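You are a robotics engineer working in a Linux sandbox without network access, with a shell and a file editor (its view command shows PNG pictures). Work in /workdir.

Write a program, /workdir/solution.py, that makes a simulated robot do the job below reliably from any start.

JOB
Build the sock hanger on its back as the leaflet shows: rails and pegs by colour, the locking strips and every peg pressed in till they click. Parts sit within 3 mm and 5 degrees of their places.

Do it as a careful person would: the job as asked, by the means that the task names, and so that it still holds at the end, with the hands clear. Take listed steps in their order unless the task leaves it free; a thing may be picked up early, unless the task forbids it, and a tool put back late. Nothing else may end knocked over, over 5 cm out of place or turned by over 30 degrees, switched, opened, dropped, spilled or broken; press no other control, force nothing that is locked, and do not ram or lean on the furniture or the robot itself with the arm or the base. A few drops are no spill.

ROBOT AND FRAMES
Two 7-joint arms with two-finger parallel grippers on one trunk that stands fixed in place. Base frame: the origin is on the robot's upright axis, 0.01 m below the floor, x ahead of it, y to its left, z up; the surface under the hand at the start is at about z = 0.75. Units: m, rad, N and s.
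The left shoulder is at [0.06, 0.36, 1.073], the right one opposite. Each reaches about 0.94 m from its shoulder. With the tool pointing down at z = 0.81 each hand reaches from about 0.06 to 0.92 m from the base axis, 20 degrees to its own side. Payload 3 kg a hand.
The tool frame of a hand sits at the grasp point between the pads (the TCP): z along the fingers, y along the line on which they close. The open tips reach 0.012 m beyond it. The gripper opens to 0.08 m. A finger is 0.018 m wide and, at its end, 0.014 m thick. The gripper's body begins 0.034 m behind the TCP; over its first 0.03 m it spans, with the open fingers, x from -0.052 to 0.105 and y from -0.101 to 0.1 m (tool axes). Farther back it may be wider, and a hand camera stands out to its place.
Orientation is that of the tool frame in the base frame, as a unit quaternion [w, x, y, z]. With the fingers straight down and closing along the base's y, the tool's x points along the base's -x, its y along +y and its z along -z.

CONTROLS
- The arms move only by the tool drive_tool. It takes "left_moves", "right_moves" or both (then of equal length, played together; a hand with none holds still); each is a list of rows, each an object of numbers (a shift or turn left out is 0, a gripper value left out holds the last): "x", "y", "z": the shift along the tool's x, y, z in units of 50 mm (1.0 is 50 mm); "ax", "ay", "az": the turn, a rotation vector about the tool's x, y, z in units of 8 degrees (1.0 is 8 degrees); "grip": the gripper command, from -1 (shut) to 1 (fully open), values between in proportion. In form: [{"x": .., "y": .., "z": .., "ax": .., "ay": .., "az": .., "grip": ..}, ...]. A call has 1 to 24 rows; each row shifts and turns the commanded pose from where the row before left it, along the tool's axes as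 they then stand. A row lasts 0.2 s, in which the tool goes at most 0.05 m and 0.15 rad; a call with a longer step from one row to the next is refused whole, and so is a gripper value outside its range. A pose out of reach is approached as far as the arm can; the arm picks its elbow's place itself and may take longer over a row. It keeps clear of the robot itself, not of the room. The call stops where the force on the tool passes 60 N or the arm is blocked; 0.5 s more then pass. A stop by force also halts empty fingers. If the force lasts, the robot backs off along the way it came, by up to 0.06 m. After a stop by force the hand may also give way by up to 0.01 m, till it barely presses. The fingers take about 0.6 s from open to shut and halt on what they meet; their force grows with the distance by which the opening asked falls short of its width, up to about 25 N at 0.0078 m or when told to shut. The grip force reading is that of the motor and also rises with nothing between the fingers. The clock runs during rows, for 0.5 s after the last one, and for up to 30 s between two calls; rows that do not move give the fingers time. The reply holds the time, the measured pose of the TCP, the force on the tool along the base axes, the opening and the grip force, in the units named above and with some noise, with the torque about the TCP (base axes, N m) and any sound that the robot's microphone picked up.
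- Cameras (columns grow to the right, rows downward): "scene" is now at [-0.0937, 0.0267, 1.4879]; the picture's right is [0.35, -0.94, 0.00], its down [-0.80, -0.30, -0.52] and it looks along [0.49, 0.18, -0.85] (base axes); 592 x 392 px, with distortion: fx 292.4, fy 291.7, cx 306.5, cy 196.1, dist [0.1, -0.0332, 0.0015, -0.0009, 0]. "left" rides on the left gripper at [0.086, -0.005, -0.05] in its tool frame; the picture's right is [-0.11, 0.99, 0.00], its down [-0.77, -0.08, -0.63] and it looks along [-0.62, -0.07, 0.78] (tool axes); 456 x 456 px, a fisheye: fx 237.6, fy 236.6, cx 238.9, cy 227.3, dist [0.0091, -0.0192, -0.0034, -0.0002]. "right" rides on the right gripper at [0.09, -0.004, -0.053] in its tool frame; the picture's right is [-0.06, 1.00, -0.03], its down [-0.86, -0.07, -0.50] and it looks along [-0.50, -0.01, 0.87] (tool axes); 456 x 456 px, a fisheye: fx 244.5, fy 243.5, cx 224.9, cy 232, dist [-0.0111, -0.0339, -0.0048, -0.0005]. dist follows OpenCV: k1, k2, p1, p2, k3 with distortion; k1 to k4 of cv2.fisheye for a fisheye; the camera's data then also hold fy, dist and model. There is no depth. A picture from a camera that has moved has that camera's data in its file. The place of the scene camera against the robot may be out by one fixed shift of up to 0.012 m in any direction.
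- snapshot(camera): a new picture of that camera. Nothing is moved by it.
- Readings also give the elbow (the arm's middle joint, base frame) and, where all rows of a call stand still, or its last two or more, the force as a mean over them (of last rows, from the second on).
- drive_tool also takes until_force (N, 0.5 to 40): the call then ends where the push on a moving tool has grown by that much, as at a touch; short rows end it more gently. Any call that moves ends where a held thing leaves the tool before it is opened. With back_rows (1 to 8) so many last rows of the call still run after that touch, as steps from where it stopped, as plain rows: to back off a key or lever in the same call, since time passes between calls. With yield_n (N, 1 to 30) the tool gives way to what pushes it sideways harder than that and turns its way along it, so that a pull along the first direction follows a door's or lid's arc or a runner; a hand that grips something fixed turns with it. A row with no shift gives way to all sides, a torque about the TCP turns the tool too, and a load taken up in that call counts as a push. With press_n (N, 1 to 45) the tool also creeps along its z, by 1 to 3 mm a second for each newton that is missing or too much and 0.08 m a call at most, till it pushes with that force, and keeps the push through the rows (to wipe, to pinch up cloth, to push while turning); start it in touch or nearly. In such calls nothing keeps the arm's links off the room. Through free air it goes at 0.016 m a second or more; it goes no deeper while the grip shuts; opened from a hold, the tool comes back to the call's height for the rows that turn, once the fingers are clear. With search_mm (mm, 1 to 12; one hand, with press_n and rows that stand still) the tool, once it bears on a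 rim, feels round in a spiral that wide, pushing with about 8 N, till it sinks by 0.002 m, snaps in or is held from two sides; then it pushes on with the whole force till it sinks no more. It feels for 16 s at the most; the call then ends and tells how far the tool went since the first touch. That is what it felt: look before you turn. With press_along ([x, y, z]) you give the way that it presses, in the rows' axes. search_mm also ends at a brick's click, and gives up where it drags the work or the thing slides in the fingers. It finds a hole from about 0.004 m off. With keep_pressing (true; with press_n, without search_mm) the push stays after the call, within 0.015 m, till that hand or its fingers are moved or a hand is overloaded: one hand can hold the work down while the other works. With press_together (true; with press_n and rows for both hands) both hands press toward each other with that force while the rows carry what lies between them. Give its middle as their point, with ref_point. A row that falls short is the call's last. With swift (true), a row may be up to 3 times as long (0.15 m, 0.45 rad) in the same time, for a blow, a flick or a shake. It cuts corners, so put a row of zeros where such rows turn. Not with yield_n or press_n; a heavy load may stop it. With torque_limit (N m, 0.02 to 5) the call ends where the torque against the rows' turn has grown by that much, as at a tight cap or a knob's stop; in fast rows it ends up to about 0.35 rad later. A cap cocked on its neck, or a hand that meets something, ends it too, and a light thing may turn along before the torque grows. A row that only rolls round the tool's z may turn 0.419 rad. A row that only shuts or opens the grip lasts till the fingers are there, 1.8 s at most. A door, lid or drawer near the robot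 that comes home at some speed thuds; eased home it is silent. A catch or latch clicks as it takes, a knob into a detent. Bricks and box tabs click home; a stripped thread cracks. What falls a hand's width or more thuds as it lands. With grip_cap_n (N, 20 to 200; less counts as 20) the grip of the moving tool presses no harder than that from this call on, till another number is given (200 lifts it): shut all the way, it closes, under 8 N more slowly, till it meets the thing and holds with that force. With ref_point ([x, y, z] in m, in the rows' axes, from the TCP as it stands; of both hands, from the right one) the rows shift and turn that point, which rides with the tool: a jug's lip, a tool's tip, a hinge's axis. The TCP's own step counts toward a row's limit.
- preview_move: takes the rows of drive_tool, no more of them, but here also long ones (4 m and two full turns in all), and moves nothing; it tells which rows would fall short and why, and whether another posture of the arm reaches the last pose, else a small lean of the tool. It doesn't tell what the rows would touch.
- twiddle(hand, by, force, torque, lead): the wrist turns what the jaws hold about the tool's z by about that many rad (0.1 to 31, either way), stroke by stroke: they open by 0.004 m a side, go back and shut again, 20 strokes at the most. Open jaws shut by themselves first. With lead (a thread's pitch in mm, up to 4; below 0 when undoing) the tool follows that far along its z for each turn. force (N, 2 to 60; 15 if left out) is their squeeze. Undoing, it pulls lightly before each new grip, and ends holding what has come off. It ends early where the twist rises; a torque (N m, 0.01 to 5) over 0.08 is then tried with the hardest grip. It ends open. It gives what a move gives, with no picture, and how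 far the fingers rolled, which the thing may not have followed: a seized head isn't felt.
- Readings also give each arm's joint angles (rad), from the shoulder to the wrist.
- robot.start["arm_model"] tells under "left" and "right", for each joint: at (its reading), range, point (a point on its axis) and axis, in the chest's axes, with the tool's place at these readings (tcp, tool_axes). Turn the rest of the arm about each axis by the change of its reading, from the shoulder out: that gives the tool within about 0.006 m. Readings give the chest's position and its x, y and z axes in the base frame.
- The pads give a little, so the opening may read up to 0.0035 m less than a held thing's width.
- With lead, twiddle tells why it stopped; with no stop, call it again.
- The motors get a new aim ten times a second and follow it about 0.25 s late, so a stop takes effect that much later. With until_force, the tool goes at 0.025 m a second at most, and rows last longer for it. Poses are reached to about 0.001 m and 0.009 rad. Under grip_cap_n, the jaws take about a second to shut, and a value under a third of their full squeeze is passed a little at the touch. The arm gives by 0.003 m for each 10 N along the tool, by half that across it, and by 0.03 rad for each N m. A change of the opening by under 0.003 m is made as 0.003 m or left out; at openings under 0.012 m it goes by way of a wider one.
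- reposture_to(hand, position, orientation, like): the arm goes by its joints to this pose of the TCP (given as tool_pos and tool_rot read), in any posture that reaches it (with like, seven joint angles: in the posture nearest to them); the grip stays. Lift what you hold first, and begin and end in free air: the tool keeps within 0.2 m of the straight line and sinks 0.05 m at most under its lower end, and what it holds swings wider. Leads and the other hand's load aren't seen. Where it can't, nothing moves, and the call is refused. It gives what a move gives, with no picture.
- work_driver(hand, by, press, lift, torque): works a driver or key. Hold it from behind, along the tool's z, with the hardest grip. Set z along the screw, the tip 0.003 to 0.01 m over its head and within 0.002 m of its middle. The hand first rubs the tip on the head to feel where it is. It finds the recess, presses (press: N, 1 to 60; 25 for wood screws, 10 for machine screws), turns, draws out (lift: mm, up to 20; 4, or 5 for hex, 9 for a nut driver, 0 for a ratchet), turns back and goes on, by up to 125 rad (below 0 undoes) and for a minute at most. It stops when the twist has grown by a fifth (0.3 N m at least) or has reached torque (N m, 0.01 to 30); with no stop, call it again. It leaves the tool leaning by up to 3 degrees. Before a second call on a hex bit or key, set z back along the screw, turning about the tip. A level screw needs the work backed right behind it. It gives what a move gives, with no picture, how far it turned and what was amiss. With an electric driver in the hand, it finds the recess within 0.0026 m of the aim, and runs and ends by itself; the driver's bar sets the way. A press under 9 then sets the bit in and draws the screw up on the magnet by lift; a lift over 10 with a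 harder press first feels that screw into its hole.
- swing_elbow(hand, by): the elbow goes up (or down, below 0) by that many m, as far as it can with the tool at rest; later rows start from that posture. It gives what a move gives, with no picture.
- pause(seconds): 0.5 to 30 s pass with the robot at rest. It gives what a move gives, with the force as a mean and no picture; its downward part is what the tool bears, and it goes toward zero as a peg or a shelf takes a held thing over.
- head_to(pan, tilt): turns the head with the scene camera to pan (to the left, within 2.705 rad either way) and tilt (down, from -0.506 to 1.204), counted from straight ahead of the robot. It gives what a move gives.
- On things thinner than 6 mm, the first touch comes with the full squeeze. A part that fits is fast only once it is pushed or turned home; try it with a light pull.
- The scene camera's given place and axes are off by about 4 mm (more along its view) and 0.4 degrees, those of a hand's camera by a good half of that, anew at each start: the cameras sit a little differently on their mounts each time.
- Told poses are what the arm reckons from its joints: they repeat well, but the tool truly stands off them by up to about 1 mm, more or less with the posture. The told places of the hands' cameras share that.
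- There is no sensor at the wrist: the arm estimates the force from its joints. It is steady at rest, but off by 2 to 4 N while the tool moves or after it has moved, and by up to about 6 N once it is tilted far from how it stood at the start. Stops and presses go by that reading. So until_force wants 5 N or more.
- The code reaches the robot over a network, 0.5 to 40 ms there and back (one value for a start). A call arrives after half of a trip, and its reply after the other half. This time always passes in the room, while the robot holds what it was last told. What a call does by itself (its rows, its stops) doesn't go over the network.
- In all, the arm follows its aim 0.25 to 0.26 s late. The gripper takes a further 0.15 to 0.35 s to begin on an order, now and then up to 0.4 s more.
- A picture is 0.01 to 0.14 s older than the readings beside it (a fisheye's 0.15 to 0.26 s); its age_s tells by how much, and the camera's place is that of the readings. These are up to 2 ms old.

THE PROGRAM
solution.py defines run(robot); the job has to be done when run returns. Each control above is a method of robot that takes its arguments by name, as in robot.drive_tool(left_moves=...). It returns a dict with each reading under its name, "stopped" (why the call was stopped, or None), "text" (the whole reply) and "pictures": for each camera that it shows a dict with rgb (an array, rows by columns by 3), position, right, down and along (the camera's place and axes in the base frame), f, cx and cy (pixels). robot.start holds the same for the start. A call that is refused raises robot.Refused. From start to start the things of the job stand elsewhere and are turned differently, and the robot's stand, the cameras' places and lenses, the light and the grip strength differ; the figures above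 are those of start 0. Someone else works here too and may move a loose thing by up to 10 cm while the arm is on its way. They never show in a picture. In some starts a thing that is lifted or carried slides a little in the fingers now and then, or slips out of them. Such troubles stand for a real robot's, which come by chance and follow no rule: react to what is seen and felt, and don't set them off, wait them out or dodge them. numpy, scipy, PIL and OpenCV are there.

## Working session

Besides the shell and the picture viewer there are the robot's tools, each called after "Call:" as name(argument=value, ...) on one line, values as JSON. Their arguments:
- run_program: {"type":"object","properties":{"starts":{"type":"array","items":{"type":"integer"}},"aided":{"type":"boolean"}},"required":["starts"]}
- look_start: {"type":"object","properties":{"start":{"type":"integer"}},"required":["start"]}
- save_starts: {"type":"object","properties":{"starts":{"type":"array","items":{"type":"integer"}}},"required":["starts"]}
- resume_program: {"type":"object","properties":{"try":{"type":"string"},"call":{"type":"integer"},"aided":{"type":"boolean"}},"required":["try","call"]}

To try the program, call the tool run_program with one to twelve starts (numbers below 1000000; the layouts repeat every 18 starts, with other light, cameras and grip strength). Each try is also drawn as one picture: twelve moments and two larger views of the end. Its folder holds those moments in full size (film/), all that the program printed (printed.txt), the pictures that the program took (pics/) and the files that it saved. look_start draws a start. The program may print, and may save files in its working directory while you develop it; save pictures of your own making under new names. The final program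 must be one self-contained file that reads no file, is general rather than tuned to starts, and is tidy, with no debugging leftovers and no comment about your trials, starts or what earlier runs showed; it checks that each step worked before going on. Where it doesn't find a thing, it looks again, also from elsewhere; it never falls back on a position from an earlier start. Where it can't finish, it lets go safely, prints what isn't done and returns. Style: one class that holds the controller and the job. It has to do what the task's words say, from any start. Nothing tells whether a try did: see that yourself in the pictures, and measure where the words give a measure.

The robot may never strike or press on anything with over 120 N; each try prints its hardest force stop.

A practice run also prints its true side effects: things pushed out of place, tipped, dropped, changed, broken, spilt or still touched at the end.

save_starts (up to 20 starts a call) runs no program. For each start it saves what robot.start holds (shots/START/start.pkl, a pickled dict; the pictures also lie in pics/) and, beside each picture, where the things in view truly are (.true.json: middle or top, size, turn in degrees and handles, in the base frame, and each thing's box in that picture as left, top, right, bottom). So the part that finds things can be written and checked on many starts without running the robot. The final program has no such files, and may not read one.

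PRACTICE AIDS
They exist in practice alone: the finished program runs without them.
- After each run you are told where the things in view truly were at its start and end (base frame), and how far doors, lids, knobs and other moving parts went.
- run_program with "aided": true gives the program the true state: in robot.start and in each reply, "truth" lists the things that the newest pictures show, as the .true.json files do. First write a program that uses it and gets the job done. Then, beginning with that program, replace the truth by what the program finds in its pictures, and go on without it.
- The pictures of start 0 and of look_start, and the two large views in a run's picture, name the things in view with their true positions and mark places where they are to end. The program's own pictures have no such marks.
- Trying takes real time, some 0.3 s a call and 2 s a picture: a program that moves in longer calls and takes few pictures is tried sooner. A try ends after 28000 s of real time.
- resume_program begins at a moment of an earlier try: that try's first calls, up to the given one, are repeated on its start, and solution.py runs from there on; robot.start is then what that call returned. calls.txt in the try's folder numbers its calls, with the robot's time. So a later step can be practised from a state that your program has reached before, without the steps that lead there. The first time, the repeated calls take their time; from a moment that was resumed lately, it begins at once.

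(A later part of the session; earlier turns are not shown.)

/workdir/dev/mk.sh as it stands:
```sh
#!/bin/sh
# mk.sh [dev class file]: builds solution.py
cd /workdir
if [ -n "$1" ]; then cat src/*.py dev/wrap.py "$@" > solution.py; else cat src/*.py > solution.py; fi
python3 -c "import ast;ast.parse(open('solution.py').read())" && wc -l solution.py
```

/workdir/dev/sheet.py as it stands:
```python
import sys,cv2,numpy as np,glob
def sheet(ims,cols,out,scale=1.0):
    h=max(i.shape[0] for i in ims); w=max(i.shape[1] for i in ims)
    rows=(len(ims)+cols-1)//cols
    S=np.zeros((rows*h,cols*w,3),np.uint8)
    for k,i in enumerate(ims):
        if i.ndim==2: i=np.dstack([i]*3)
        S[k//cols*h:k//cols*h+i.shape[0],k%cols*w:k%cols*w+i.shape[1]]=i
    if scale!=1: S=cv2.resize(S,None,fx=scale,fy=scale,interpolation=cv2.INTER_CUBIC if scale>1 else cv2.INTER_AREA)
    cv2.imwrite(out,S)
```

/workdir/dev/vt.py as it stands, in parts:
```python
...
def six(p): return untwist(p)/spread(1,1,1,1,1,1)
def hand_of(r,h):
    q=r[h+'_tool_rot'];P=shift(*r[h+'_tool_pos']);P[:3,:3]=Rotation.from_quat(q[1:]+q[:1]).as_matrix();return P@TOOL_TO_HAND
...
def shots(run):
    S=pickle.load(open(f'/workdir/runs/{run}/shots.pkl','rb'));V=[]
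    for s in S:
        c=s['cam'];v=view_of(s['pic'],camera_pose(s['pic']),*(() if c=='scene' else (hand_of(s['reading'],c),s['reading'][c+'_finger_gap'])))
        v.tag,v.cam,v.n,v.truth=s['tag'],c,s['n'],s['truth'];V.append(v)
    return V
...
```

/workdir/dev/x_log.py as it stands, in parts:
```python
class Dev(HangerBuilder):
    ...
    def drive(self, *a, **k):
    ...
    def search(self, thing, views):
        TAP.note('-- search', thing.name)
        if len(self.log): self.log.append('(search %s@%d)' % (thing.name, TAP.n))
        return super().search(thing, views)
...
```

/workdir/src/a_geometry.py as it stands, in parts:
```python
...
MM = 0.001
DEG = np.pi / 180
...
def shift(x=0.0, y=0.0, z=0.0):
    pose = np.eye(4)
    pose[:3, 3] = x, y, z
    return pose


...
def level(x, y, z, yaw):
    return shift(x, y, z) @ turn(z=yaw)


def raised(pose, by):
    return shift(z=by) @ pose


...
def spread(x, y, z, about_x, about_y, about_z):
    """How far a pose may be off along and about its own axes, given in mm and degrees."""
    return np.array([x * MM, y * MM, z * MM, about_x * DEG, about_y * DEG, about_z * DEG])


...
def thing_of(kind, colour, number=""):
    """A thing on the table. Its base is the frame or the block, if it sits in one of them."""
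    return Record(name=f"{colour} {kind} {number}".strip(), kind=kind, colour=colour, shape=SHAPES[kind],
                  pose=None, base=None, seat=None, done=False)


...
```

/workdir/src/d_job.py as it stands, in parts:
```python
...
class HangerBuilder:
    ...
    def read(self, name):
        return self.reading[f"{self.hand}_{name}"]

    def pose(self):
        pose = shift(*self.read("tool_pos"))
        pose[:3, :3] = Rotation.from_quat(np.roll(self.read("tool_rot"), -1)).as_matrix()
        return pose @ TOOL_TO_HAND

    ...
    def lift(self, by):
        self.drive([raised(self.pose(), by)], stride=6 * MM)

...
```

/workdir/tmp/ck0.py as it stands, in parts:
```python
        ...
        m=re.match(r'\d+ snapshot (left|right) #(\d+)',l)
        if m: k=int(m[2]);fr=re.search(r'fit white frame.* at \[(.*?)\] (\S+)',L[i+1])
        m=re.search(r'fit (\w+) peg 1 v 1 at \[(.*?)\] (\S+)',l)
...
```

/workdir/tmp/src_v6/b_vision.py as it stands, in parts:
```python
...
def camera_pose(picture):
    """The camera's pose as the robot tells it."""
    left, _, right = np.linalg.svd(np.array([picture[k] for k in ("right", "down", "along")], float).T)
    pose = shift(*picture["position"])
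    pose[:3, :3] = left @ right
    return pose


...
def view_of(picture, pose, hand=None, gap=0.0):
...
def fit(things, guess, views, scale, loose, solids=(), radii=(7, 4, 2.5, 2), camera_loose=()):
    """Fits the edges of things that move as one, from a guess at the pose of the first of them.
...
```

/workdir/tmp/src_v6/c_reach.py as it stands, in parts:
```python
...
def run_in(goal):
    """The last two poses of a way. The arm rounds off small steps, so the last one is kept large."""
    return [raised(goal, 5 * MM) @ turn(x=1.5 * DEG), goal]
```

```bash
cd /workdir && for d in runs/033_start* runs/032* runs/031* runs/025*; do echo $d $(grep "fit white frame 1 v 6" $d/trace.txt | sed 's/.*at \[/[/; s/ d .*sup/ sup/' | tr -s ' ' | tr '\n' ' '); done; sed -n 278,300p src/d_job.py; grep -n "fit white frame" runs/033_start89/trace.txt | sed 's/fit white frame//' | tr -s ' ' | cut -c1-110 | head -48
```

```text
runs/033_start86 [630.3 244.4 748. ] 0.6 sup 0.93 share 0.97 n 1882 [630.3 245.2 747.6] 0.9 sup 0.95 share 0.97 n 1832
runs/033_start87 [599.3 264.2 738. ] 2.1 sup 0.94 share 0.96 n 1844 [598.9 264.4 738.1] 2.3 sup 0.94 share 0.97 n 1846
runs/033_start88 [484. 161.4 747.3] 8.7 sup 0.90 share 0.96 n 1589 [483.8 162.1 747.6] 8.9 sup 0.87 share 0.94 n 1570
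runs/033_start89 [508.3 -2.5 742. ] -2.9 sup 0.88 share 0.95 n 1587 [507.7 -3.4 743.6] -2.9 sup 0.92 share 0.96 n 1652
runs/033_start90 [445.1 271.4 750.9] 13.9 sup 0.93 share 0.96 n 1580 [444.1 271.5 749.6] 14.0 sup 0.93 share 0.96 n 1622
runs/033_start91 [561. 70.3 749.6] 7.0 sup 0.93 share 0.96 n 1743 [561.2 69.3 750. ] 7.3 sup 0.93 share 0.96 n 1734
runs/032_start84 [657.8 46.8 743. ] 18.8 sup 0.94 share 0.97 n 1594 [658.4 47. 743.4] 18.8 sup 0.95 share 0.97 n 1594
runs/032_start85 [564.5 119.6 731. ] 5.6 sup 0.91 share 0.96 n 1801 [565.4 120.4 730.6] 5.9 sup 0.94 share 0.97 n 1788
runs/031_start81 [520.2 -17.5 749.8] 0.1 sup 0.91 share 0.96 n 1597 [519.9 -17.3 749. ] 0.3 sup 0.94 share 0.97 n 1753
runs/031_start82 [596.6 146.3 733.2] 18.8 sup 0.95 share 0.98 n 1892 [596.8 147.1 733.1] 19.1 sup 0.93 share 0.97 n 1764
runs/031_start83 [577.3 100.6 732.3] 13.8 sup 0.96 share 0.98 n 1756 [577.3 100.7 732.9] 14.0 sup 0.97 share 0.98 n 1797
runs/025_start58 [ 511.9 -148.1 733.7] -18.7 sup 0.95 share 0.97 n 1728 [ 511.6 -147.3 733.9] -18.5 sup 0.94 share 0.96 n 1639
runs/025_start64 [596.9 146.8 732.9] 18.8 sup 0.96 share 0.98 n 1831 [597. 146.1 732.3] 19.1 sup 0.94 share 0.96 n 1703
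runs/025_start65 [577.3 101.3 733. ] 14.0 sup 0.89 share 0.95 n 1702 [578. 101.9 733.2] 14.1 sup 0.93 share 0.97 n 1728
runs/025_start67 [565.3 118.9 730.9] 5.6 sup 0.95 share 0.97 n 1746 [565.9 118.8 731. ] 5.6 sup 0.94 share 0.97 n 1856
runs/025_start68 [631.3 244.5 747.3] 0.7 sup 0.91 share 0.96 n 1811 [631.2 245.7 747.5] 0.8 sup 0.92 share 0.97 n 1860
runs/025_start76 [ 511.5 -148. 733.9] -18.6 sup 0.96 share 0.97 n 1655 [ 511.1 -148. 733.7] -18.5 sup 0.93 share 0.97 n 1837
    def calibrate(self):
        """Fits the hand camera's mount, the kit's scale and the table's height to views of the frame."""
        camera_loose = np.r_[spread(1.6, 1.6, 3, 0.25, 0.25, 0.25), 0.06]
        for needed in (0.72, 0.6, 0.5):
            views = [self.look_at(self.frame.pose, *where) for where in CALIBRATION_VIEWS]
            for _ in filter(self.spot_frame, views):
                result = fit([self.frame], self.frame.pose, views, self.scale, spread(8, 8, 20, 0.2, 0.2, 3),
                             radii=(14, 10, 6, 3, 2, 2), camera_loose=camera_loose)
                if result.support > needed:
                    self.frame.pose, self.table = result.pose, result.pose[2, 3]
                    self.scale, self.mounts[self.hand] = result.scale, result.mount
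                    for view in views:
                        view.pose = view.pose @ result.mount
                    return views
        raise Stuck("the frame can't be measured")

    def colour_at(self, points, views, solids=()):
        votes = [np.mean(np.concatenate([[0], *(sample(mask(view, colour), project(view, points))
                                                [in_sight(view, points, solids)] for view in views)]))
                 for colour in COLOURS]
        return COLOURS[np.argmax(votes)] if max(votes) > 0.3 else None

    def find_seats(self, views):
6: 1 v 1 at [492.7 3.5 745. ] -2.7 d [-3.25 -0.62 -0. 0.19 0.19 -0.17] sup 0.94 share 0.97 n 318
21: 1 v 1 at [510.4 -4.6 745. ] -2.8 d [-0.63 0.39 -0. -0.15 -0.2 -0.27] sup 0.96 share 0.99 n 273
22: 1 v 6 at [508.3 -2.5 742. ] -2.9 d [-2.23 2. -2.95 0.19 0.02 -0.12] sup 0.88 share 0.95 n 1587
122: 1 v 1 at [508. -3.8 742. ] -2.7 d [-0.02 1.23 -0. 0.02 0.01 -0.22] sup 0.96 share 0.99 n 291
123: 1 v 6 at [507.7 -3.4 743.6] -2.9 d [-0.31 0.39 1.55 0.07 -0.19 -0.15] sup 0.92 share 0.96 n 1652
161: 1 v 1 at [507.3 -3.5 743. ] -2.8 d [-0.38 -0.19 -0.55 0.05 -0.05 0.05] sup 0.83 share 0.89 n 259
182: 2 v 1 at [507.7 -3.7 743.2] -2.9 d [ 0.35 -0.12 -0.43 0.28 -0.17 -0.08] sup 0.81 share 0.86 n 439
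199: 2 v 1 at [507.6 -3.8 743.5] -2.9 d [-0.08 -0.14 -0.05 0.18 -0.14 0.06] sup 0.82 share 0.86 n 433
220: 3 v 1 at [508.2 -3.8 743.4] -2.7 d [ 0.6 0.02 -0.2 0.09 -0.12 0.13] sup 0.81 share 0.86 n 619
237: 3 v 1 at [508.6 -3.2 743.3] -2.8 d [ 0.32 0.59 -0.29 -0.17 -0.16 -0.13] sup 0.75 share 0.85 n 469
258: 4 v 1 at [508.6 -3.6 742.5] -2.9 d [ 0.02 -0.39 -1.04 0.05 -0.17 -0.01] sup 0.78 share 0.84 n 647
275: 4 v 1 at [508.5 -3.7 743.5] -2.8 d [-0.08 -0.04 -0.04 0.25 -0.26 0.02] sup 0.73 share 0.74 n 400
298: 5 v 1 at [508.2 -4. 744. ] -2.8 d [-0.26 -0.37 0.4 0.22 -0.11 0.03] sup 0.76 share 0.79 n 578
313: 5 v 1 at [508.9 -3.9 743.5] -2.7 d [ 0.68 0.21 -0.11 -0.03 -0.13 0.07] sup 0.68 share 0.69 n 502
334: 6 v 1 at [509.9 -4.2 743.7] -2.8 d [ 1.07 -0.28 0.08 -0.02 0.24 -0.09] sup 0.67 share 0.80 n 515
364: 7 v 1 at [509.8 -4.5 743.8] -2.5 d [-0.1 -0.29 0.22 0.19 0.04 0.31] sup 0.73 share 0.84 n 651
384: 7 v 1 at [510. -4.7 743.7] -2.7 d [ 0.15 -0.24 0.16 -0.05 -0.14 -0.16] sup 0.71 share 0.82 n 541
389: 7 v 1 at [509.9 -4.7 743.7] -2.5 d [-0.09 0.02 0.09 0.09 -0.19 0.14] sup 0.79 share 0.85 n 735
409: 7 v 1 at [509.4 -4.8 743.7] -2.5 d [-0.46 -0.09 0.15 -0.06 -0.09 0.01] sup 0.85 share 0.90 n 614
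414: 7 v 1 at [510.2 -4.5 744. ] -2.5 d [ 0.77 0.26 0.4 -0.06 -0.16 0. ] sup 0.77 share 0.78 n 630
463: 8 v 1 at [510.5 -5.3 743.7] -2.5 d [ 0.28 -0.78 0.12 0.06 0.27 0.05] sup 0.67 share 0.79 n 640
483: 8 v 1 at [510.4 -5.2 743.7] -2.6 d [-0.02 0.17 0.15 -0.19 0.1 -0.15] sup 0.65 share 0.79 n 482
489: 8 v 1 at [510.4 -4.7 743.9] -2.6 d [-0.06 0.46 0.32 0. -0.13 0.07] sup 0.73 share 0.80 n 698
542: 9 v 1 at [510.4 -4.5 743.6] -2.6 d [-0.05 0.19 0.06 0.14 -0.17 -0.06] sup 0.75 share 0.87 n 581
576: 10 v 3 at [510.6 -4.8 744. ] -2.6 d [ 0.24 -0.24 0.43 0.06 -0.15 -0.03] sup 0.77 share 0.82 n 2031
623: 10 v 1 at [510.4 -5. 744.3] -2.6 d [-0.13 -0.22 0.7 0.07 -0.18 0.02] sup 0.78 share 0.79 n 639
643: 10 v 1 at [510. -4.5 743.5] -2.6 d [-0.5 0.47 -0.08 0.15 -0.12 0.03] sup 0.71 share 0.79 n 546
648: 10 v 1 at [510.5 -5.1 743.7] -2.6 d [ 0.58 -0.63 0.11 0.15 -0.13 0. ] sup 0.83 share 0.84 n 740
700: 11 v 1 at [511.3 -4.2 741.7] -2.8 d [ 0.74 0.98 -1.88 0.15 -0.04 -0.17] sup 0.80 share 0.88 n 555
753: 12 v 1 at [511. -3.9 742. ] -2.6 d [-0.34 0.26 -1.61 -0.01 -0.11 0.15] sup 0.86 share 0.89 n 576
791: 13 v 3 at [510.7 -3.9 741.7] -2.6 d [-0.32 -0.03 -1.91 0.28 -0.07 0.05] sup 0.80 share 0.82 n 1943
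838: 13 v 1 at [511.1 -4.2 741.4] -2.7 d [ 0.44 -0.27 -2.19 0.24 -0.15 -0.11] sup 0.74 share 0.80 n 593
858: 13 v 1 at [511.6 -4.1 741.4] -2.8 d [ 0.55 0.1 -2.14 0.14 -0.04 -0.15] sup 0.72 share 0.79 n 518
863: 13 v 1 at [511.8 -4.1 741.1] -2.8 d [ 0.14 0.04 -2.48 0.22 0.01 0.03] sup 0.70 share 0.75 n 595
898: 13 v 1 at [512.6 -4.1 741.8] -2.9 d [ 0.77 0.08 -1.83 0.22 0.12 -0.1 ] sup 0.52 share 0.73 n 519
903: 13 v 1 at [511.5 -4.1 741.3] -2.7 d [-1.07 -0.06 -2.24 0.33 -0.2 0.19] sup 0.53 share 0.76 n 594
938: 13 v 1 at [511.8 -4.7 740.6] -2.6 d [ 0.38 -0.63 -2.97 0.35 -0.39 0.06] sup 0.71 share 0.78 n 524
943: 13 v 1 at [510.7 -4.9 741. ] -2.5 d [-1.12 -0.2 -2.57 0.14 -0.23 0.13] sup 0.66 share 0.73 n 593
978: 13 v 1 at [512.1 -4.5 740.6] -2.5 d [ 1.34 0.44 -2.96 0.36 -0.38 0.04] sup 0.53 share 0.76 n 514
983: 13 v 1 at [511.8 -4.4 740.9] -2.4 d [-0.25 0.11 -2.67 0.52 -0.11 0.05] sup 0.61 share 0.70 n 596
1018: 13 v 1 at [512.6 -4.6 741. ] -2.5 d [ 0.82 -0.2 -2.61 0.39 -0.38 -0.11] sup 0.52 share 0.76 n 524
1023: 13 v 1 at [511.9 -4.4 741. ] -2.4 d [-0.73 0.15 -2.53 0.53 -0.13 0.11] sup 0.59 share 0.71 n 598
1058: 13 v 1 at [512.6 -4.5 740.9] -2.4 d [ 0.71 -0.09 -2.66 0.55 -0.24 -0. ] sup 0.55 share 0.72 n 515
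1063: 13 v 1 at [512.2 -4.7 741.5] -2.3 d [-0.42 -0.13 -2.03 0.66 0.02 0.09] sup 0.58 share 0.71 n 594
1098: 13 v 1 at [512. -4.4 741. ] -2.3 d [-0.22 0.21 -2.57 0.64 -0.2 0.06] sup 0.57 share 0.70 n 525
1103: 13 v 1 at [511.9 -4.6 741.9] -2.2 d [-0.08 -0.16 -1.66 0.78 0.17 0.06] sup 0.64 share 0.69 n 597
1138: 13 v 1 at [513.2 -4.4 741.6] -2.1 d [ 1.32 0.29 -2. 0.47 0.12 0.12] sup 0.54 share 0.63 n 450
```

```bash
cd /workdir && cat tmp/lf2.py; echo -----; cat tmp/bg.py; echo ----; cat dev/show.py; echo; python3 dev/tr.py 033_start91 462 30 | grep -v "^ fit pink peg" | cut -c1-170
```

```text
exec(open('/workdir/dev/vt.py').read())
def case(f):
    run,S=pickle.load(open(f,'rb'))
    j=HangerBuilder.__new__(HangerBuilder);j.__dict__.update(pickle.load(open(f'/workdir/runs/{run}/state.pkl','rb')))
    for t in j.things: t.shape=SHAPES[t.kind]
    V=[view_of(s['pic'],camera_pose(s['pic'])@j.mounts[s['cam']],*(() if s['cam']=='scene' else (hand_of(s['reading'],s['cam']),s['reading'][s['cam']+'_finger_gap']))) for s in S]
    part=next(t for t in j.things if t.name==S[0]['tag'][5:]);j.look=lambda c:V[3]
    part.base=None
    j.measure(j.frame,V[:3],None,*ROUGHLY);j.measure(j.block,V[:3])
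    T=[t for s in S for t in s['truth'] if t['name'].startswith(part.colour) and 'peg' in t['name'] and t['tilt']>40]
    return j,part,V[:3],T[0] if T else None
if __name__=='__main__':
  for f in sorted(glob.glob('/workdir/tmp/lost/*%s*.pkl'%sys.argv[1])):
    j,part,vs,T=case(f);t0=time.time()
    R=sorted(j.lying_fits(part,vs),key=lambda r:-(merit(r)-min(tilt(r.pose),.1)))
    print(f[-9:-4],'true t',T and T['tilt'],'z %.0f'%((T['centre'][2]-j.table)*1e3) if T else '','%.0fs'%(time.time()-t0))
    for r in R[:int(sys.argv[2])]:
        mid=r.pose@shift(z=r.shape.size[2]/2*j.scale)
        print('    f%d sup %.2f sh %.2f n%d t%.0f'%([s is r.shape for s in LYING['peg']].index(True),r.support,r.share,r.count,tilt(r.pose)/DEG),'err',np.round(carry(inv(mid),T['centre'])*1e3,1) if T else '')
-----
__name__='x'
exec(open('/workdir/tmp/lf2.py').read())
for f in sorted(glob.glob('/workdir/tmp/lost/*%s*.pkl'%sys.argv[1])):
    c=f.replace('lost/','lostfit_')
    j,part,vs,T=case(f)
    try: k,pose=pickle.load(open(c,'rb'))
    except Exception:
        r=max(j.lying_fits(part,vs),key=lambda r:(merit(r)-min(tilt(r.pose),.1)));k,pose=[s is r.shape for s in LYING['peg']].index(True),r.pose;pickle.dump((k,pose),open(c,'wb'))
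    part.shape,part.pose,part.seat=LYING['peg'][k],pose,None
    out=[]
    for ign in ((),[p for p in j.things if p.seat and not p.done]):
        t0=time.time();p=j.best_grip(part,choices=GRIPS_TO_FETCH,ignoring=ign)
        out.append('%.1f %s yaw%.0f %s gap %.0f %.0fs'%(p.cost,np.round(p.grasp[:3,3]*1e3),heading(p.grasp)/DEG,np.round(six(turn(z=-heading(p.grasp))@p.grasp)[3:5]),p.gap*1e3,time.time()-t0))
    print(f[-9:-4],'pass %.1f'%j.best_grip(part,choices=GRIPS_TO_PASS_ON).cost,*out,sep=' | ',flush=True)
----
exec(open('/workdir/dev/vt.py').read())
# show.py run cols scale idx...
S=pickle.load(open(f'/workdir/runs/{sys.argv[1]}/shots.pkl','rb'))
ims=[]
for i in map(int,sys.argv[4:]):
    im=S[i]['pic']['rgb'][...,::-1]
    im=np.ascontiguousarray(im[:,68:524] if S[i]['cam']=='scene' else im[::-1,::-1]);cv2.putText(im,str(i),(4,16),0,.6,(0,255,255),2);ims.append(im)
sheet(ims,int(sys.argv[2]),'/workdir/tmp/a.png',float(sys.argv[3]))

462 r 1 {'grip_cap_n': 36} 652.5 -249.8 802.0 y -73.4 L-0.1 -0.2 F [2.2 0.2 1.0] g11.6 35.7 
463 r 3 652.3 -250.2 818.8 y -73.4 L-0.1 -0.2 F [2.0 -0.1 0.4] g11.6 35.6  | [0.7 0.2 -0.4] t0/0.1
464 r 18 625.2 -171.2 855.0 y -46.6 L-0.1 -0.4 F [1.4 0.9 0.2] g5.3 0.0 STOP stopped in row 5 (right hand): the held thing left the tool 
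 hold changed [0. 0. 0. 0. -0. 0.]
-- LOST pink peg 10
465 r 22 628.8 -162.0 879.5 y 70.3 L-0.0 10.5 F [2.4 -1.4 2.0] g80.0 0.0 
466 snapshot right #104 lost pink peg 10
467 r 14 634.8 -168.4 880.5 y 18.5 L0.1 0.1 F [2.7 -1.4 1.4] g80.0 0.1 
468 snapshot right #105 lost pink peg 10
469 r 14 633.9 -177.8 879.6 y -33.7 L0.1 10.0 F [1.0 -0.9 -0.8] g80.0 0.1 
470 snapshot right #106 lost pink peg 10
 fit wood block 2 v 3 at [626.3 -197.4 749.2] -39.1 d [-0.57 -0.2 -0.78 -0.04 -0.03 -0.02] sup 0.99 share 1.00 n 402
471 snapshot scene #107 lost pink peg 10
472 r 24 529.0 262.1 882.7 y 104.9 L0.2 10.1 F [1.3 -1.1 0.8] g80.0 0.1 
473 r 2 529.3 261.7 882.3 y 104.9 L0.2 10.1 F [2.3 -1.0 1.1] g80.0 0.0 
474 snapshot right #108 lost pink peg 10
475 r 14 548.9 279.4 880.0 y 52.7 L0.0 -0.3 F [2.4 -2.8 1.0] g80.0 0.1 
476 snapshot right #109 lost pink peg 10
477 r 14 535.3 256.5 880.2 y 0.2 L-0.3 10.7 F [0.7 -1.4 1.1] g80.0 0.0 
478 snapshot right #110 lost pink peg 10
479 snapshot scene #111 lost pink peg 10
480 r 24 535.0 276.4 878.0 y 130.2 L-0.8 10.5 F [2.0 -1.4 0.9] g80.0 0.1 
481 r 1 534.9 276.3 877.8 y 130.2 L-0.8 10.5 F [2.0 -1.5 1.3] g80.0 0.0 
482 snapshot right #112 lost pink peg 10
483 r 14 544.2 282.8 879.8 y 77.7 L0.2 0.1 F [3.0 -1.3 0.3] g80.0 0.1 
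484 snapshot right #113 lost pink peg 10
485 r 14 526.3 251.5 880.1 y 25.8 L0.0 10.4 F [3.5 0.7 -1.0] g80.0 0.1 
486 snapshot right #114 lost pink peg 10
487 snapshot scene #115 lost pink peg 10
488 r 14 522.0 255.3 879.8 y 80.0 L-0.0 10.3 F [0.9 -0.9 1.1] g80.0 0.0 
489 snapshot right #116 lost pink peg 10
490 r 14 545.5 280.7 880.2 y 27.9 L0.1 0.1 F [2.6 0.0 2.4] g80.0 0.1 
491 snapshot right #117 lost pink peg 10
```

```bash
cd /workdir && python3 dev/show.py 033_start91 3 1 104 105 106 107 109 115; python3 dev/tr.py 033_start91 471 1 | cut -c1-120 | head -50; cat dev/vt.py
```

```text
471 snapshot scene #107 lost pink peg 10
 fit pink peg 1 v 3 at [1048. 934. 750.] 75.0 d [0. 0. 0. 0. 0. 0.] sup 0.00 share 0.00 n 0
 fit pink peg 1 v 3 at [1048. 934. 756.8] 75.0 d [0. 0. 0. 0. 0. 0.] sup 0.00 share 0.00 n 0
 fit pink peg 1 v 3 at [1048. 934. 756.8] 75.0 d [0. 0. 0. 0. 0. 0.] sup 0.00 share 0.00 n 0
 fit pink peg 1 v 3 at [1047.6 932.5 756.9] 75.0 d [0. 0. 0. -0. -0. 0.] sup 0.00 share 0.00 n 0
 fit pink peg 1 v 3 at [1048.4 935.5 756.9] 75.0 d [0. -0. 0. 0. 0. 0.] sup 0.00 share 0.00 n 0
 fit pink peg 1 v 3 at [1048. 934. 750.] -105.0 d [0. 0. 0. 0. 0. -0.] sup 0.00 share 0.00 n 0
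 fit pink peg 1 v 3 at [1048. 934. 756.8] -105.0 d [0. 0. 0. 0. 0. -0.] sup 0.00 share 0.00 n 0
 fit pink peg 1 v 3 at [1048. 934. 756.8] -105.0 d [0. 0. 0. 0. 0. -0.] sup 0.00 share 0.00 n 0
 fit pink peg 1 v 3 at [1048.4 935.5 756.9] -105.0 d [0. 0. 0. 0. 0. 0.] sup 0.00 share 0.00 n 0
 fit pink peg 1 v 3 at [1047.6 932.5 756.9] -105.0 d [0. 0. 0. -0. -0. 0.] sup 0.00 share 0.00 n 0
 fit pink peg 1 v 3 at [1048. 934. 750.] 75.0 d [0. 0. 0. 0. 0. 0.] sup 0.00 share 0.00 n 0
 fit pink peg 1 v 3 at [1048. 934. 761.] 75.0 d [0. 0. 0. 0. 0. 0.] sup 0.00 share 0.00 n 0
 fit pink peg 1 v 3 at [1048. 934. 761.] 75.0 d [0. 0. 0. 0. 0. 0.] sup 0.00 share 0.00 n 0
 fit pink peg 1 v 3 at [1047.8 933.1 761.1] 75.0 d [0. 0. -0. -0. -0. 0.] sup 0.00 share 0.00 n 0
 fit pink peg 1 v 3 at [1048.2 934.9 761.1] 75.0 d [0. -0. 0. 0. 0. 0.] sup 0.00 share 0.00 n 0
 fit pink peg 1 v 3 at [1048. 934. 750.] -105.0 d [0. 0. 0. 0. 0. -0.] sup 0.00 share 0.00 n 0
 fit pink peg 1 v 3 at [1048. 934. 761.] -105.0 d [0. 0. 0. 0. 0. -0.] sup 0.00 share 0.00 n 0
 fit pink peg 1 v 3 at [1048. 934. 761.] -105.0 d [0. 0. 0. 0. 0. -0.] sup 0.00 share 0.00 n 0
 fit pink peg 1 v 3 at [1048.2 934.9 761.1] -105.0 d [0. 0. 0. 0. 0. 0.] sup 0.00 share 0.00 n 0
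 fit pink peg 1 v 3 at [1047.8 933.1 761.1] -105.0 d [0. 0. -0. -0. -0. 0.] sup 0.00 share 0.00 n 0
 fit pink peg 1 v 3 at [1021. 913. 750.] 75.0 d [0. 0. 0. 0. 0. 0.] sup 0.00 share 0.00 n 0
 fit pink peg 1 v 3 at [1021. 913. 774.8] 75.0 d [0. 0. 0. 0. 0. 0.] sup 0.00 share 0.00 n 0
 fit pink peg 1 v 3 at [1021. 913. 774.8] 75.0 d [0. 0. 0. 0. 0. 0.] sup 0.00 share 0.00 n 0
 fit pink peg 1 v 3 at [1020.6 911.5 774.9] 75.0 d [0. 0. 0. -0. -0. 0.] sup 0.00 share 0.00 n 0
 fit pink peg 1 v 3 at [1021.4 914.5 774.9] 75.0 d [0. 0. 0. 0. 0. 0.] sup 0.00 share 0.00 n 0
 fit pink peg 1 v 3 at [1021. 913. 750.] -105.0 d [0. 0. 0. 0. 0. -0.] sup 0.00 share 0.00 n 0
 fit pink peg 1 v 3 at [1021. 913. 774.8] -105.0 d [0. 0. 0. 0. 0. -0.] sup 0.00 share 0.00 n 0
 fit pink peg 1 v 3 at [1021. 913. 774.8] -105.0 d [0. 0. 0. 0. 0. -0.] sup 0.00 share 0.00 n 0
 fit pink peg 1 v 3 at [1021.4 914.5 774.9] -105.0 d [0. 0. 0. 0. 0. 0.] sup 0.00 share 0.00 n 0
 fit pink peg 1 v 3 at [1020.6 911.5 774.9] -105.0 d [-0. 0. 0. -0. -0. 0.] sup 0.00 share 0.00 n 0
 fit pink peg 1 v 3 at [1021. 913. 750.] 75.0 d [0. 0. 0. 0. 0. 0.] sup 0.00 share 0.00 n 0
 fit pink peg 1 v 3 at [1021. 913. 779.] 75.0 d [0. 0. 0. 0. 0. 0.] sup 0.00 share 0.00 n 0
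 fit pink peg 1 v 3 at [1021. 913. 779.] 75.0 d [0. 0. 0. 0. 0. 0.] sup 0.00 share 0.00 n 0
 fit pink peg 1 v 3 at [1020.8 912.1 779.1] 75.0 d [0. 0. 0. -0. -0. 0.] sup 0.00 share 0.00 n 0
 fit pink peg 1 v 3 at [1021.2 913.9 779.1] 75.0 d [0. 0. 0. 0. 0. 0.] sup 0.00 share 0.00 n 0
 fit pink peg 1 v 3 at [1021. 913. 750.] -105.0 d [0. 0. 0. 0. 0. -0.] sup 0.00 share 0.00 n 0
 fit pink peg 1 v 3 at [1021. 913. 779.] -105.0 d [0. 0. 0. 0. 0. -0.] sup 0.00 share 0.00 n 0
 fit pink peg 1 v 3 at [1021. 913. 779.] -105.0 d [0. 0. 0. 0. 0. -0.] sup 0.00 share 0.00 n 0
 fit pink peg 1 v 3 at [1021.2 913.9 779.1] -105.0 d [-0. 0. 0. 0. 0. 0.] sup 0.00 share 0.00 n 0
 fit pink peg 1 v 3 at [1020.8 912.1 779.1] -105.0 d [0. 0. 0. -0. -0. 0.] sup 0.00 share 0.00 n 0
 fit pink peg 1 v 3 at [641.6 -178.7 757.1] -39.1 d [-0. -0. 0. 0. 0. 0.] sup 0.00 share 0.00 n 264
 fit pink peg 1 v 3 at [641.6 -178.7 757.1] -9.1 d [0. 0. 0. 0. 0. -0.] sup 0.00 share 0.00 n 240
 fit pink peg 1 v 3 at [641.6 -178.7 757.1] 20.9 d [-0. 0. 0. 0. 0. -0.] sup 0.00 share 0.00 n 248
 fit pink peg 1 v 3 at [641.6 -178.7 757.1] 50.9 d [0. 0. 0. 0. 0. 0.] sup 0.00 share 0.00 n 248
 fit pink peg 1 v 3 at [641.6 -178.7 757.1] 80.9 d [-0. 0. 0. 0. 0. 0.] sup 0.00 share 0.00 n 275
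 fit pink peg 1 v 3 at [641.6 -178.7 757.1] 110.9 d [0. 0. 0. 0. 0. 0.] sup 0.00 share 0.00 n 275
import sys,pickle,json,glob,time
sys.path.insert(0,'/workdir/dev'); sys.path.insert(0,'/workdir/tmp')
from sheet import sheet
for f in sorted(glob.glob('/workdir/src/*.py')): exec(compile(open(f).read(),f,'exec'))
np.set_printoptions(precision=2,suppress=True,linewidth=200)
def six(p): return untwist(p)/spread(1,1,1,1,1,1)
def hand_of(r,h):
    q=r[h+'_tool_rot'];P=shift(*r[h+'_tool_pos']);P[:3,:3]=Rotation.from_quat(q[1:]+q[:1]).as_matrix();return P@TOOL_TO_HAND
def overlay(view,things,scale,k=2,solids=(),flip=True):
    im=cv2.resize(np.clip(view.rgb[...,::-1],0,255).astype(np.uint8),None,fx=k,fy=k,interpolation=cv2.INTER_CUBIC)
    for t,pose in things:
        own=[(pose,t.shape.boxes*scale)] if t.kind=='frame' else []
        P,u,n,kind=usable_edges(view,t.shape.edges,pose,scale,[*own,*solids])
        if not len(P): continue
        off,hit=find_steps(view,t.colour,u,n,kind,2)
        for a,b,o,h in zip(u,n,off,hit):
            p=(a+.5)*k-.5
            col=(0,255,0) if h and abs(o)<.8 else (0,0,255)
            cv2.circle(im,tuple(np.int32(p+.5)),1,col,-1)
            if h: cv2.line(im,tuple(np.int32(p+.5)),tuple(np.int32(p+.5+b*o*k*5)),(255,0,255),1)
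    return np.ascontiguousarray(im[::-1,::-1]) if flip else im
def shots(run):
    S=pickle.load(open(f'/workdir/runs/{run}/shots.pkl','rb'));V=[]
    for s in S:
        c=s['cam'];v=view_of(s['pic'],camera_pose(s['pic']),*(() if c=='scene' else (hand_of(s['reading'],c),s['reading'][c+'_finger_gap'])))
        v.tag,v.cam,v.n,v.truth=s['tag'],c,s['n'],s['truth'];V.append(v)
    return V
def bgr(v):
    im=np.clip(v.rgb[...,::-1],0,255).astype(np.uint8)
    return np.ascontiguousarray(im if v.cam=='scene' else im[::-1,::-1])
def calibrated():
    from truth import truth
    for k,(run,s,q) in pickle.load(open('/workdir/tmp/cal2.pkl','rb')).items():
        V=shots(run)
        for v in V:
            if v.cam!='scene': v.pose=v.pose@q[v.cam].mount
        yield k,s,{h:q[h].pose for h in q},V,truth(k)
def job_of(run):
    j=HangerBuilder.__new__(HangerBuilder);j.__dict__.update(pickle.load(open(f'/workdir/runs/{run}/state.pkl','rb')))
    V=shots(run)
    for v in V: v.pose=v.pose@j.mounts[v.cam]
    for t in j.things: t.shape=SHAPES[t.kind]
    return j,V
```

View /workdir/tmp/a.png

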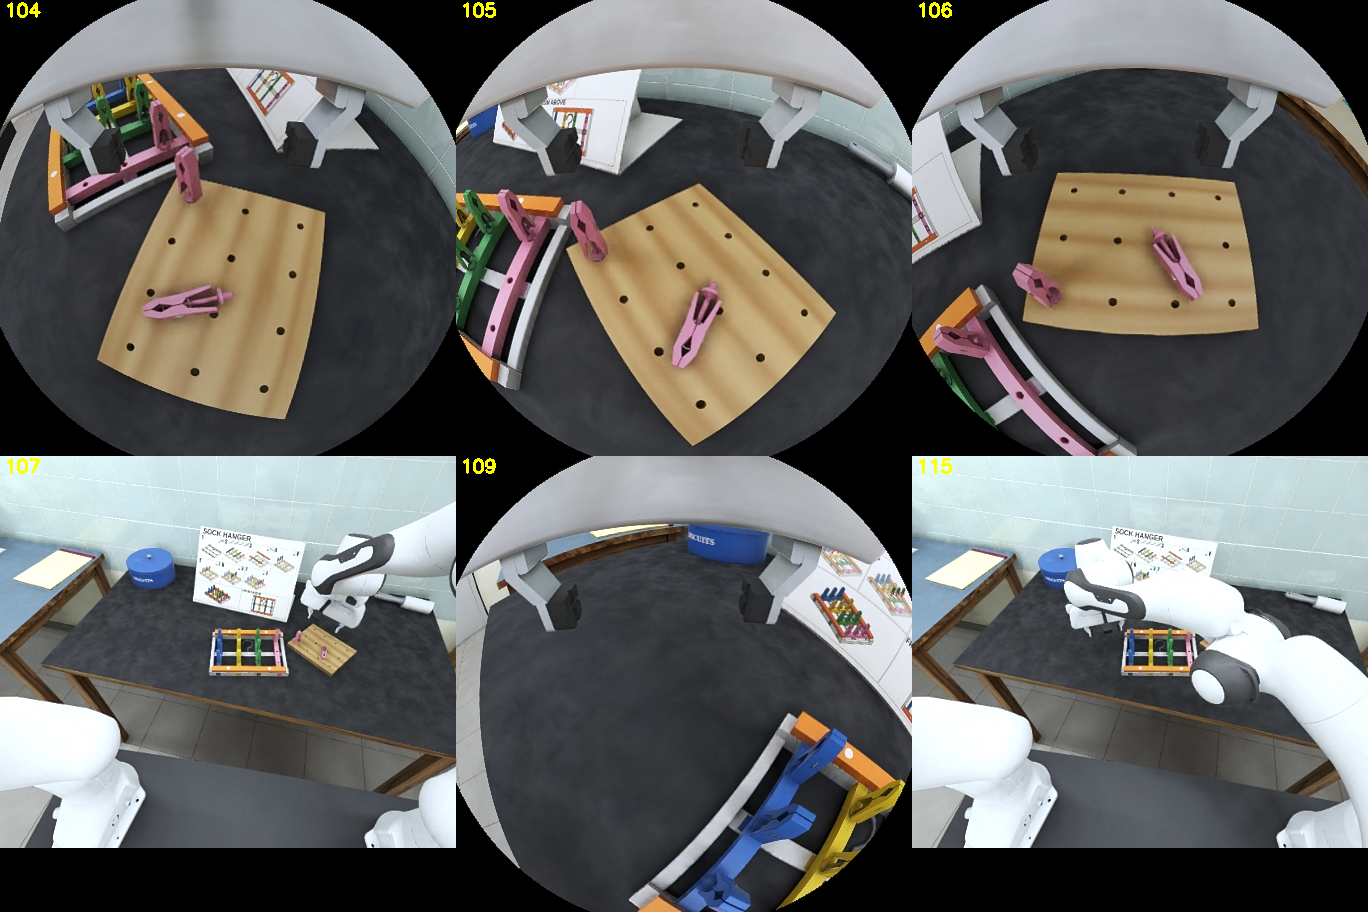

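```bash
cd /workdir && cat > tmp/cal3.py <<'E'
exec(open('/workdir/dev/vt.py').read())
for run in sys.argv[1:]:
    S=pickle.load(open(f'/workdir/runs/{run}/shots.pkl','rb'))[:22]
    mk=lambda s:view_of(s['pic'],camera_pose(s['pic']),hand_of(s['reading'],s['cam']),s['reading'][s['cam']+'_finger_gap'])
    T=[t for s in S for t in s['truth'] if 'frame' in t['name']][0]
    st=max(T['size'][:2])/.28; tz=T['centre'][2]-T['size'][2]/2
    fr=thing_of('frame','white'); g=level(*T['centre'][:2],tz,(T['yaw']+90)*DEG if 'yaw' in T else 0)
    out=[]
    for h in ('right','left'):
        V=[mk(s) for s in S if s['cam']==h][:6]
        r=fit([fr],g,V,st,spread(8,8,20,.2,.2,3),radii=(14,10,6,3,2,2),camera_loose=np.r_[spread(1.6,1.6,3,.25,.25,.25),.06])
        r2=fit([fr],g,V,st,spread(8,8,20,.2,.2,3),radii=(14,10,6,3,2,2),camera_loose=np.r_[spread(1.6,1.6,3,.25,.25,.25),1e-5])
        out.append('%s ds%+.1f‰ dz%+.1f m%s | fixed dz%+.1f'%(h[0],(r.scale-st)*1e3,(r.pose[2,3]-tz)*1e3,np.round(six(r.mount),1),(r2.pose[2,3]-tz)*1e3))
    print(run[4:],'s%.3f'%st,*out,sep='\n    ',flush=True)
E
python3 tmp/cal3.py 033_start86 033_start87 033_start88 033_start89 033_start90 033_start91 032_start84 032_start85 031_start81 031_start82 2>&1 | tr -s ' '
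```

```text
start86
 s1.014
 r ds-7.4‰ dz+1.5 m[ 2.4 -1.8 -3. -0.4 -0.2 0.1] | fixed dz+0.6
 l ds-4.5‰ dz+1.1 m[ 0.7 1.6 -2.7 0.1 0. 0.1] | fixed dz+0.7
start87
 s0.982
 r ds-3.0‰ dz+0.9 m[ 1.3 0.5 -0.3 -0.3 0. 0.2] | fixed dz+0.6
 l ds-2.7‰ dz+1.1 m[-0.1 1.7 -1.6 -0. -0. 0.1] | fixed dz+0.8
start88
 s1.043
 r ds-1.6‰ dz+0.3 m[ 0.7 -1.9 2. -0.2 -0.2 0.1] | fixed dz+0.2
 l ds-2.5‰ dz+0.6 m[-0.1 -0.7 -0.7 0. 0.2 -0.3] | fixed dz+0.3
start89
 s0.996
 r ds-4.5‰ dz+0.5 m[ 3.1 -2.9 0.4 -0.2 -0.1 0.1] | fixed dz+0.1
 l ds-3.1‰ dz+2.1 m[-0.9 -0.9 -1.4 -0.3 0.1 0.3] | fixed dz+1.7
start90
 s1.068
 r ds-4.9‰ dz+2.4 m[ 3.3 1.8 -2.3 0.1 -0.2 0.2] | fixed dz+1.9
 l ds-4.5‰ dz+1.1 m[-0.6 -1.4 0.2 -0.1 0.2 -0.2] | fixed dz+0.8
start91
 s0.971
 r ds-2.4‰ dz+0.6 m[ 0.5 -1.6 0.5 -0.1 -0.2 -0.2] | fixed dz+0.3
 l ds-2.2‰ dz+1.0 m[-0.6 3. -3.8 0.1 0.2 -0.3] | fixed dz+0.8
start84
 s1.061
 r ds-3.2‰ dz+1.5 m[ 1.9 0.6 4.2 -0.1 0.2 0.1] | fixed dz+1.2
 l ds-2.3‰ dz+1.9 m[-0.6 1.2 -0.9 0. 0.1 0.2] | fixed dz+1.6
start85
 s0.939
 r ds-3.3‰ dz+1.5 m[ 1. -0.3 -3.7 -0. 0.3 -0.1] | fixed dz+1.1
 l ds-1.4‰ dz+1.1 m[-0.3 1.4 1.1 0.1 0.3 -0.1] | fixed dz+0.9
start81
 s0.946
 r ds-2.4‰ dz+2.3 m[ 0.5 -1.3 -0.4 0.2 -0. 0. ] | fixed dz+2.0
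 l ds-3.8‰ dz+1.5 m[-0.4 2.3 -0.4 -0.1 0.1 -0.1] | fixed dz+1.0
start82
 s0.950
 r ds-4.9‰ dz+1.7 m[ 1.3 1.1 -2.7 0. -0.2 0.2] | fixed dz+1.1
 l ds-5.3‰ dz+1.7 m[ 0.4 -0.2 -1.5 0. 0.1 -0. ] | fixed dz+1.2
```

```bash
cd /workdir && cat > tmp/ge.py <<'E'
import re,sys,glob
for d in sorted(sum((glob.glob('/workdir/runs/'+a) for a in sys.argv[1:]),[])):
    out={'left':[],'right':[]};cur=None
    for l in open(d+'/trace.txt'):
        m=re.match(r'-- take (\w+) peg (\d+) (\w+) \S+ \[(.*?)\]',l)
        if m: g=[float(x) for x in m[4].split()];cur=(m[3],-1 if abs(g[5])>90 else 1,m[2])
        elif l.startswith('-- take'): cur=None
        m=re.search(r'true-believed \[(.*?)\]',l)
        if m and cur:
            e=[float(x) for x in m[1].split()];out[cur[0]].append('%s:%.1f'%(cur[2],e[0]*cur[1]));cur=None
    print(d[-11:],'L',*out['left'],'| R',*out['right'])
E
python3 tmp/ge.py '033*' '032*' '025*'
```

```text
025_start58 L 8:-0.9 | R 4:-0.3 10:-0.6 7:-1.0 8:-0.2 1:0.4 6:-0.2 3:-2.9 2:-1.2 12:1.0 9:-0.3 11:0.5
025_start64 L 5:0.1 11:-1.2 6:0.3 8:-1.2 1:0.6 12:-0.7 7:-0.1 2:-0.6 3:-0.8 | R 9:0.0 4:-0.7
025_start65 L | R 9:-0.9 11:0.6 8:0.4 4:-0.2 5:-0.6 3:2.1 10:1.3 12:0.1 7:1.2 2:1.1 6:1.3
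025_start67 L 1:0.2 1:1.0 6:-1.5 7:-0.2 8:-1.5 4:0.0 | R 10:-0.4 9:-0.0 5:-0.0 2:0.0 3:-0.9 12:0.6
025_start68 L 7:0.2 1:0.9 10:-0.7 4:0.2 8:0.2 12:0.6 2:-0.5 9:0.4 6:-0.4 11:-0.5 5:1.3 | R 9:-0.4
025_start76 L | R 4:0.1 10:-0.3 7:-0.3 8:0.4 6:0.3 1:1.0 3:-1.2 2:0.1 12:0.2 9:0.0 11:0.5
032_start84 L 12:-0.2 | R 1:0.8 1:-0.9 12:0.4 5:-0.3 3:-0.5
032_start85 L 1:-1.0 1:-0.7 | R 7:0.2 6:-0.6 8:-0.0 8:1.1 10:1.0 4:1.1 9:0.6 5:-0.9 2:1.0 12:-0.6 3:1.0
033_start86 L 1:0.7 7:1.4 10:-0.2 4:-0.1 8:-2.9 12:-0.4 2:0.2 9:0.5 6:0.5 11:0.1 5:1.0 | R 9:0.5
033_start87 L 9:0.3 1:1.0 10:0.9 5:0.2 2:0.4 8:-0.2 11:0.6 4:-0.5 3:0.9 12:0.5 7:1.7 | R
033_start88 L 1:0.3 4:0.2 12:0.1 10:1.0 8:1.2 3:-0.4 5:1.0 | R 2:0.4 7:0.3 9:0.3 6:0.3
033_start89 L 8:0.6 4:-0.7 3:1.3 11:-0.6 | R 2:0.3 7:0.1 12:-2.1
033_start90 L 2:-0.5 6:0.5 11:-0.2 3:-0.2 7:-0.4 8:0.3 3:-0.0 4:-1.6 4:1.9 8:1.4 9:0.7 10:0.8 7:0.4 12:0.6 3:-0.8 1:0.1 | R 10:0.7 12:-0.2 11:-2.3
033_start91 L 3:-5.2 1:-1.4 6:-0.6 | R 12:-0.8 8:0.2 2:-0.0 11:-0.3 7:-0.3 6:0.3 9:-0.0 5:0.2 10:-0.7
```

```bash
cd /workdir && grep -l "search_mm" runs/*/calls.txt runs/*/trace.txt dev/* tmp/*.py 2>/dev/null | head; cat > tmp/x_probe.py <<'E'


class Dev(HangerBuilder):
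    def build(self):
        self.hand = 'right'
        top = self.pose()
        for dx, dy in ((0, 0), (1.5, 0), (3.5, 3.5), (7, 0), (5.5, -2), (0, 2)):
            self.drive(run_in(shift(dx * MM, dy * MM, -15 * MM) @ top), still=2)
            self.drive([raised(self.pose(), -30 * MM)], until_force=7)
            a = self.pose()
            self.drive(still=3, press_n=10, search_mm=5)
            T = [t for t in self.robot.snapshot(camera='right')['truth'] if 'frame' in t['name'] or ('green' in t['name'] and 'peg' in t['name'] and t['centre'][1] > -0.1)]
            print(dx, dy, np.round(a[:3, 3] * 1e3, 1), np.round(self.pose()[:3, 3] * 1e3, 1), self.reading['time'], self.reading['stopped'],
                  {k: v for k, v in self.reading.items() if k not in self.robot.start and k != 'truth'}, [(t['centre'], t['tilt'], t['yaw']) for t in T])
            self.lift(17 * MM)
E
sh dev/mk.sh tmp/x_probe.py
```

```text
runs/011_start9/trace.txt
runs/012_start9/trace.txt
1655 solution.py
```

Call:
resume_program(try="033_start89", call=341, aided=true)

```text
start 89: the program ran to its end; ended at 637 s after 30 calls; force stops 0; side effects: sa green peg1 is still touched; picture: runs/034_start89/film.png
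truly, at the start (base frame, m): hanger frame middle [0.508, -0.003, 0.756], turned -93.0 degrees; blue rail middle [0.368, 0.108, 0.749], turned -10.0 degrees; yellow rail middle [0.513, 0.476, 0.749], turned -138.0 degrees; green rail middle [0.578, 0.203, 0.749], turned -75.0 degrees; pink rail middle [0.659, -0.034, 0.749], turned 5.0 degrees; blue swivel peg middle [0.449, -0.295, 0.785], turned -104.0 degrees; blue swivel peg middle [0.43, -0.249, 0.785], turned -14.0 degrees; blue swivel peg middle [0.481, -0.228, 0.785], turned -113.0 degrees; yellow swivel peg middle [0.5, -0.274, 0.785], turned -47.0 degrees; yellow swivel peg middle [0.55, -0.253, 0.785], turned 2.0 degrees; yellow swivel peg middle [0.469, -0.341, 0.785], turned -153.0 degrees; green swivel peg middle [0.519, -0.32, 0.785], turned 124.0 degrees; green swivel peg middle [0.531, -0.207, 0.785], turned -102.0 degrees; green swivel peg middle [0.57, -0.299, 0.785], turned 43.0 degrees; pink swivel peg middle [0.589, -0.345, 0.785], turned -105.0 degrees; pink swivel peg middle [0.488, -0.387, 0.785], turned -114.0 degrees
truly, at the end (base frame, m): hanger frame middle [0.513, -0.008, 0.756], turned -94.0 degrees; blue rail middle [0.521, 0.1, 0.757], turned 86.0 degrees; yellow rail middle [0.516, 0.028, 0.757], turned -94.0 degrees; green rail middle [0.511, -0.044, 0.757], turned -94.0 degrees; pink rail middle [0.507, -0.115, 0.757], turned 86.0 degrees; blue swivel peg middle [0.572, 0.097, 0.79], turned -93.0 degrees; blue swivel peg middle [0.521, 0.1, 0.79], turned 86.0 degrees; blue swivel peg middle [0.469, 0.103, 0.79], turned -93.0 degrees; yellow swivel peg middle [0.464, 0.031, 0.79], turned -94.0 degrees; yellow swivel peg middle [0.516, 0.028, 0.79], turned 86.0 degrees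; yellow swivel peg middle [0.568, 0.025, 0.79], turned -95.0 degrees; green swivel peg middle [0.52, -0.318, 0.785], turned 124.0 degrees; green swivel peg middle [0.557, -0.035, 0.808], turned -92.0 degrees; green swivel peg middle [0.57, -0.296, 0.785], turned 43.0 degrees; pink swivel peg middle [0.59, -0.342, 0.785], turned -104.0 degrees; pink swivel peg middle [0.489, -0.386, 0.785], turned -114.0 degrees
0 0 [559.5 -42.4 810.4] [560.4 -42.5 801.6] 575.9 stopped in row 3 (right hand): it sank and bears again, or is held from two sides; the commanded pose is now the measured one {'the right tool went since the first touch': [-0.0005, -0.0002, -0.0072], 'stopped in row 3 (right hand)': 'it sank and bears again, or is held from two sides; the commanded pose is now the measured one'} [([0.509, -0.004, 0.756], 0, -93.0), ([0.559, -0.042, 0.79], 1, -92.0)]
1.5 0 [560.5 -42.1 808.3] [566.4 -45.4 801.2] 597.5 None {'the right tool went since the first touch': [0.0051, -0.0031, -0.0003]} [([0.514, -0.005, 0.756], 0, -93.0), ([0.565, -0.045, 0.79], 1, -92.0)]
3.5 3.5 [562.7 -38.5 810. ] [563.3 -34.9 801.3] 606.4 stopped in row 3 (right hand): it sank and bears again, or is held from two sides; the commanded pose is now the measured one {'the right tool went since the first touch': [0.0006, 0.0031, -0.0089], 'stopped in row 3 (right hand)': 'it sank and bears again, or is held from two sides; the commanded pose is now the measured one'} [([0.514, -0.007, 0.756], 0, -94.0), ([0.562, -0.035, 0.79], 1, -92.0)]
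7 0 [566.3 -42.  809.9] [564.9 -47.3 801.1] 615.7 stopped in row 3 (right hand): it sank and bears again, or is held from two sides; the commanded pose is now the measured one {'the right tool went since the first touch': [-0.0014, -0.0058, -0.0089], 'stopped in row 3 (right hand)': 'it sank and bears again, or is held from two sides; the commanded pose is now the measured one'} [([0.514, -0.007, 0.756], 0, -94.0), ([0.563, -0.047, 0.79], 1, -92.0)]
5.5 -2 [564.2 -43.  809.9] [565.1 -46.7 801.1] 624.8 stopped in row 3 (right hand): it sank and bears again, or is held from two sides; the commanded pose is now the measured one {'the right tool went since the first touch': [0.0005, -0.003, -0.0089], 'stopped in row 3 (right hand)': 'it sank and bears again, or is held from two sides; the commanded pose is now the measured one'} [([0.513, -0.008, 0.756], 0, -94.0), ([0.563, -0.046, 0.79], 1, -92.0)]
0 2 [558.6 -39.6 809.7] [558.2 -35.  800.8] 635.5 stopped in row 3 (right hand): it sank and bears again, or is held from two sides; the commanded pose is now the measured one {'the right tool went since the first touch': [-0.0009, 0.0047, -0.009], 'stopped in row 3 (right hand)': 'it sank and bears again, or is held from two sides; the commanded pose is now the measured one'} [([0.513, -0.008, 0.756], 0, -94.0), ([0.556, -0.035, 0.79], 1, -92.0)]
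```

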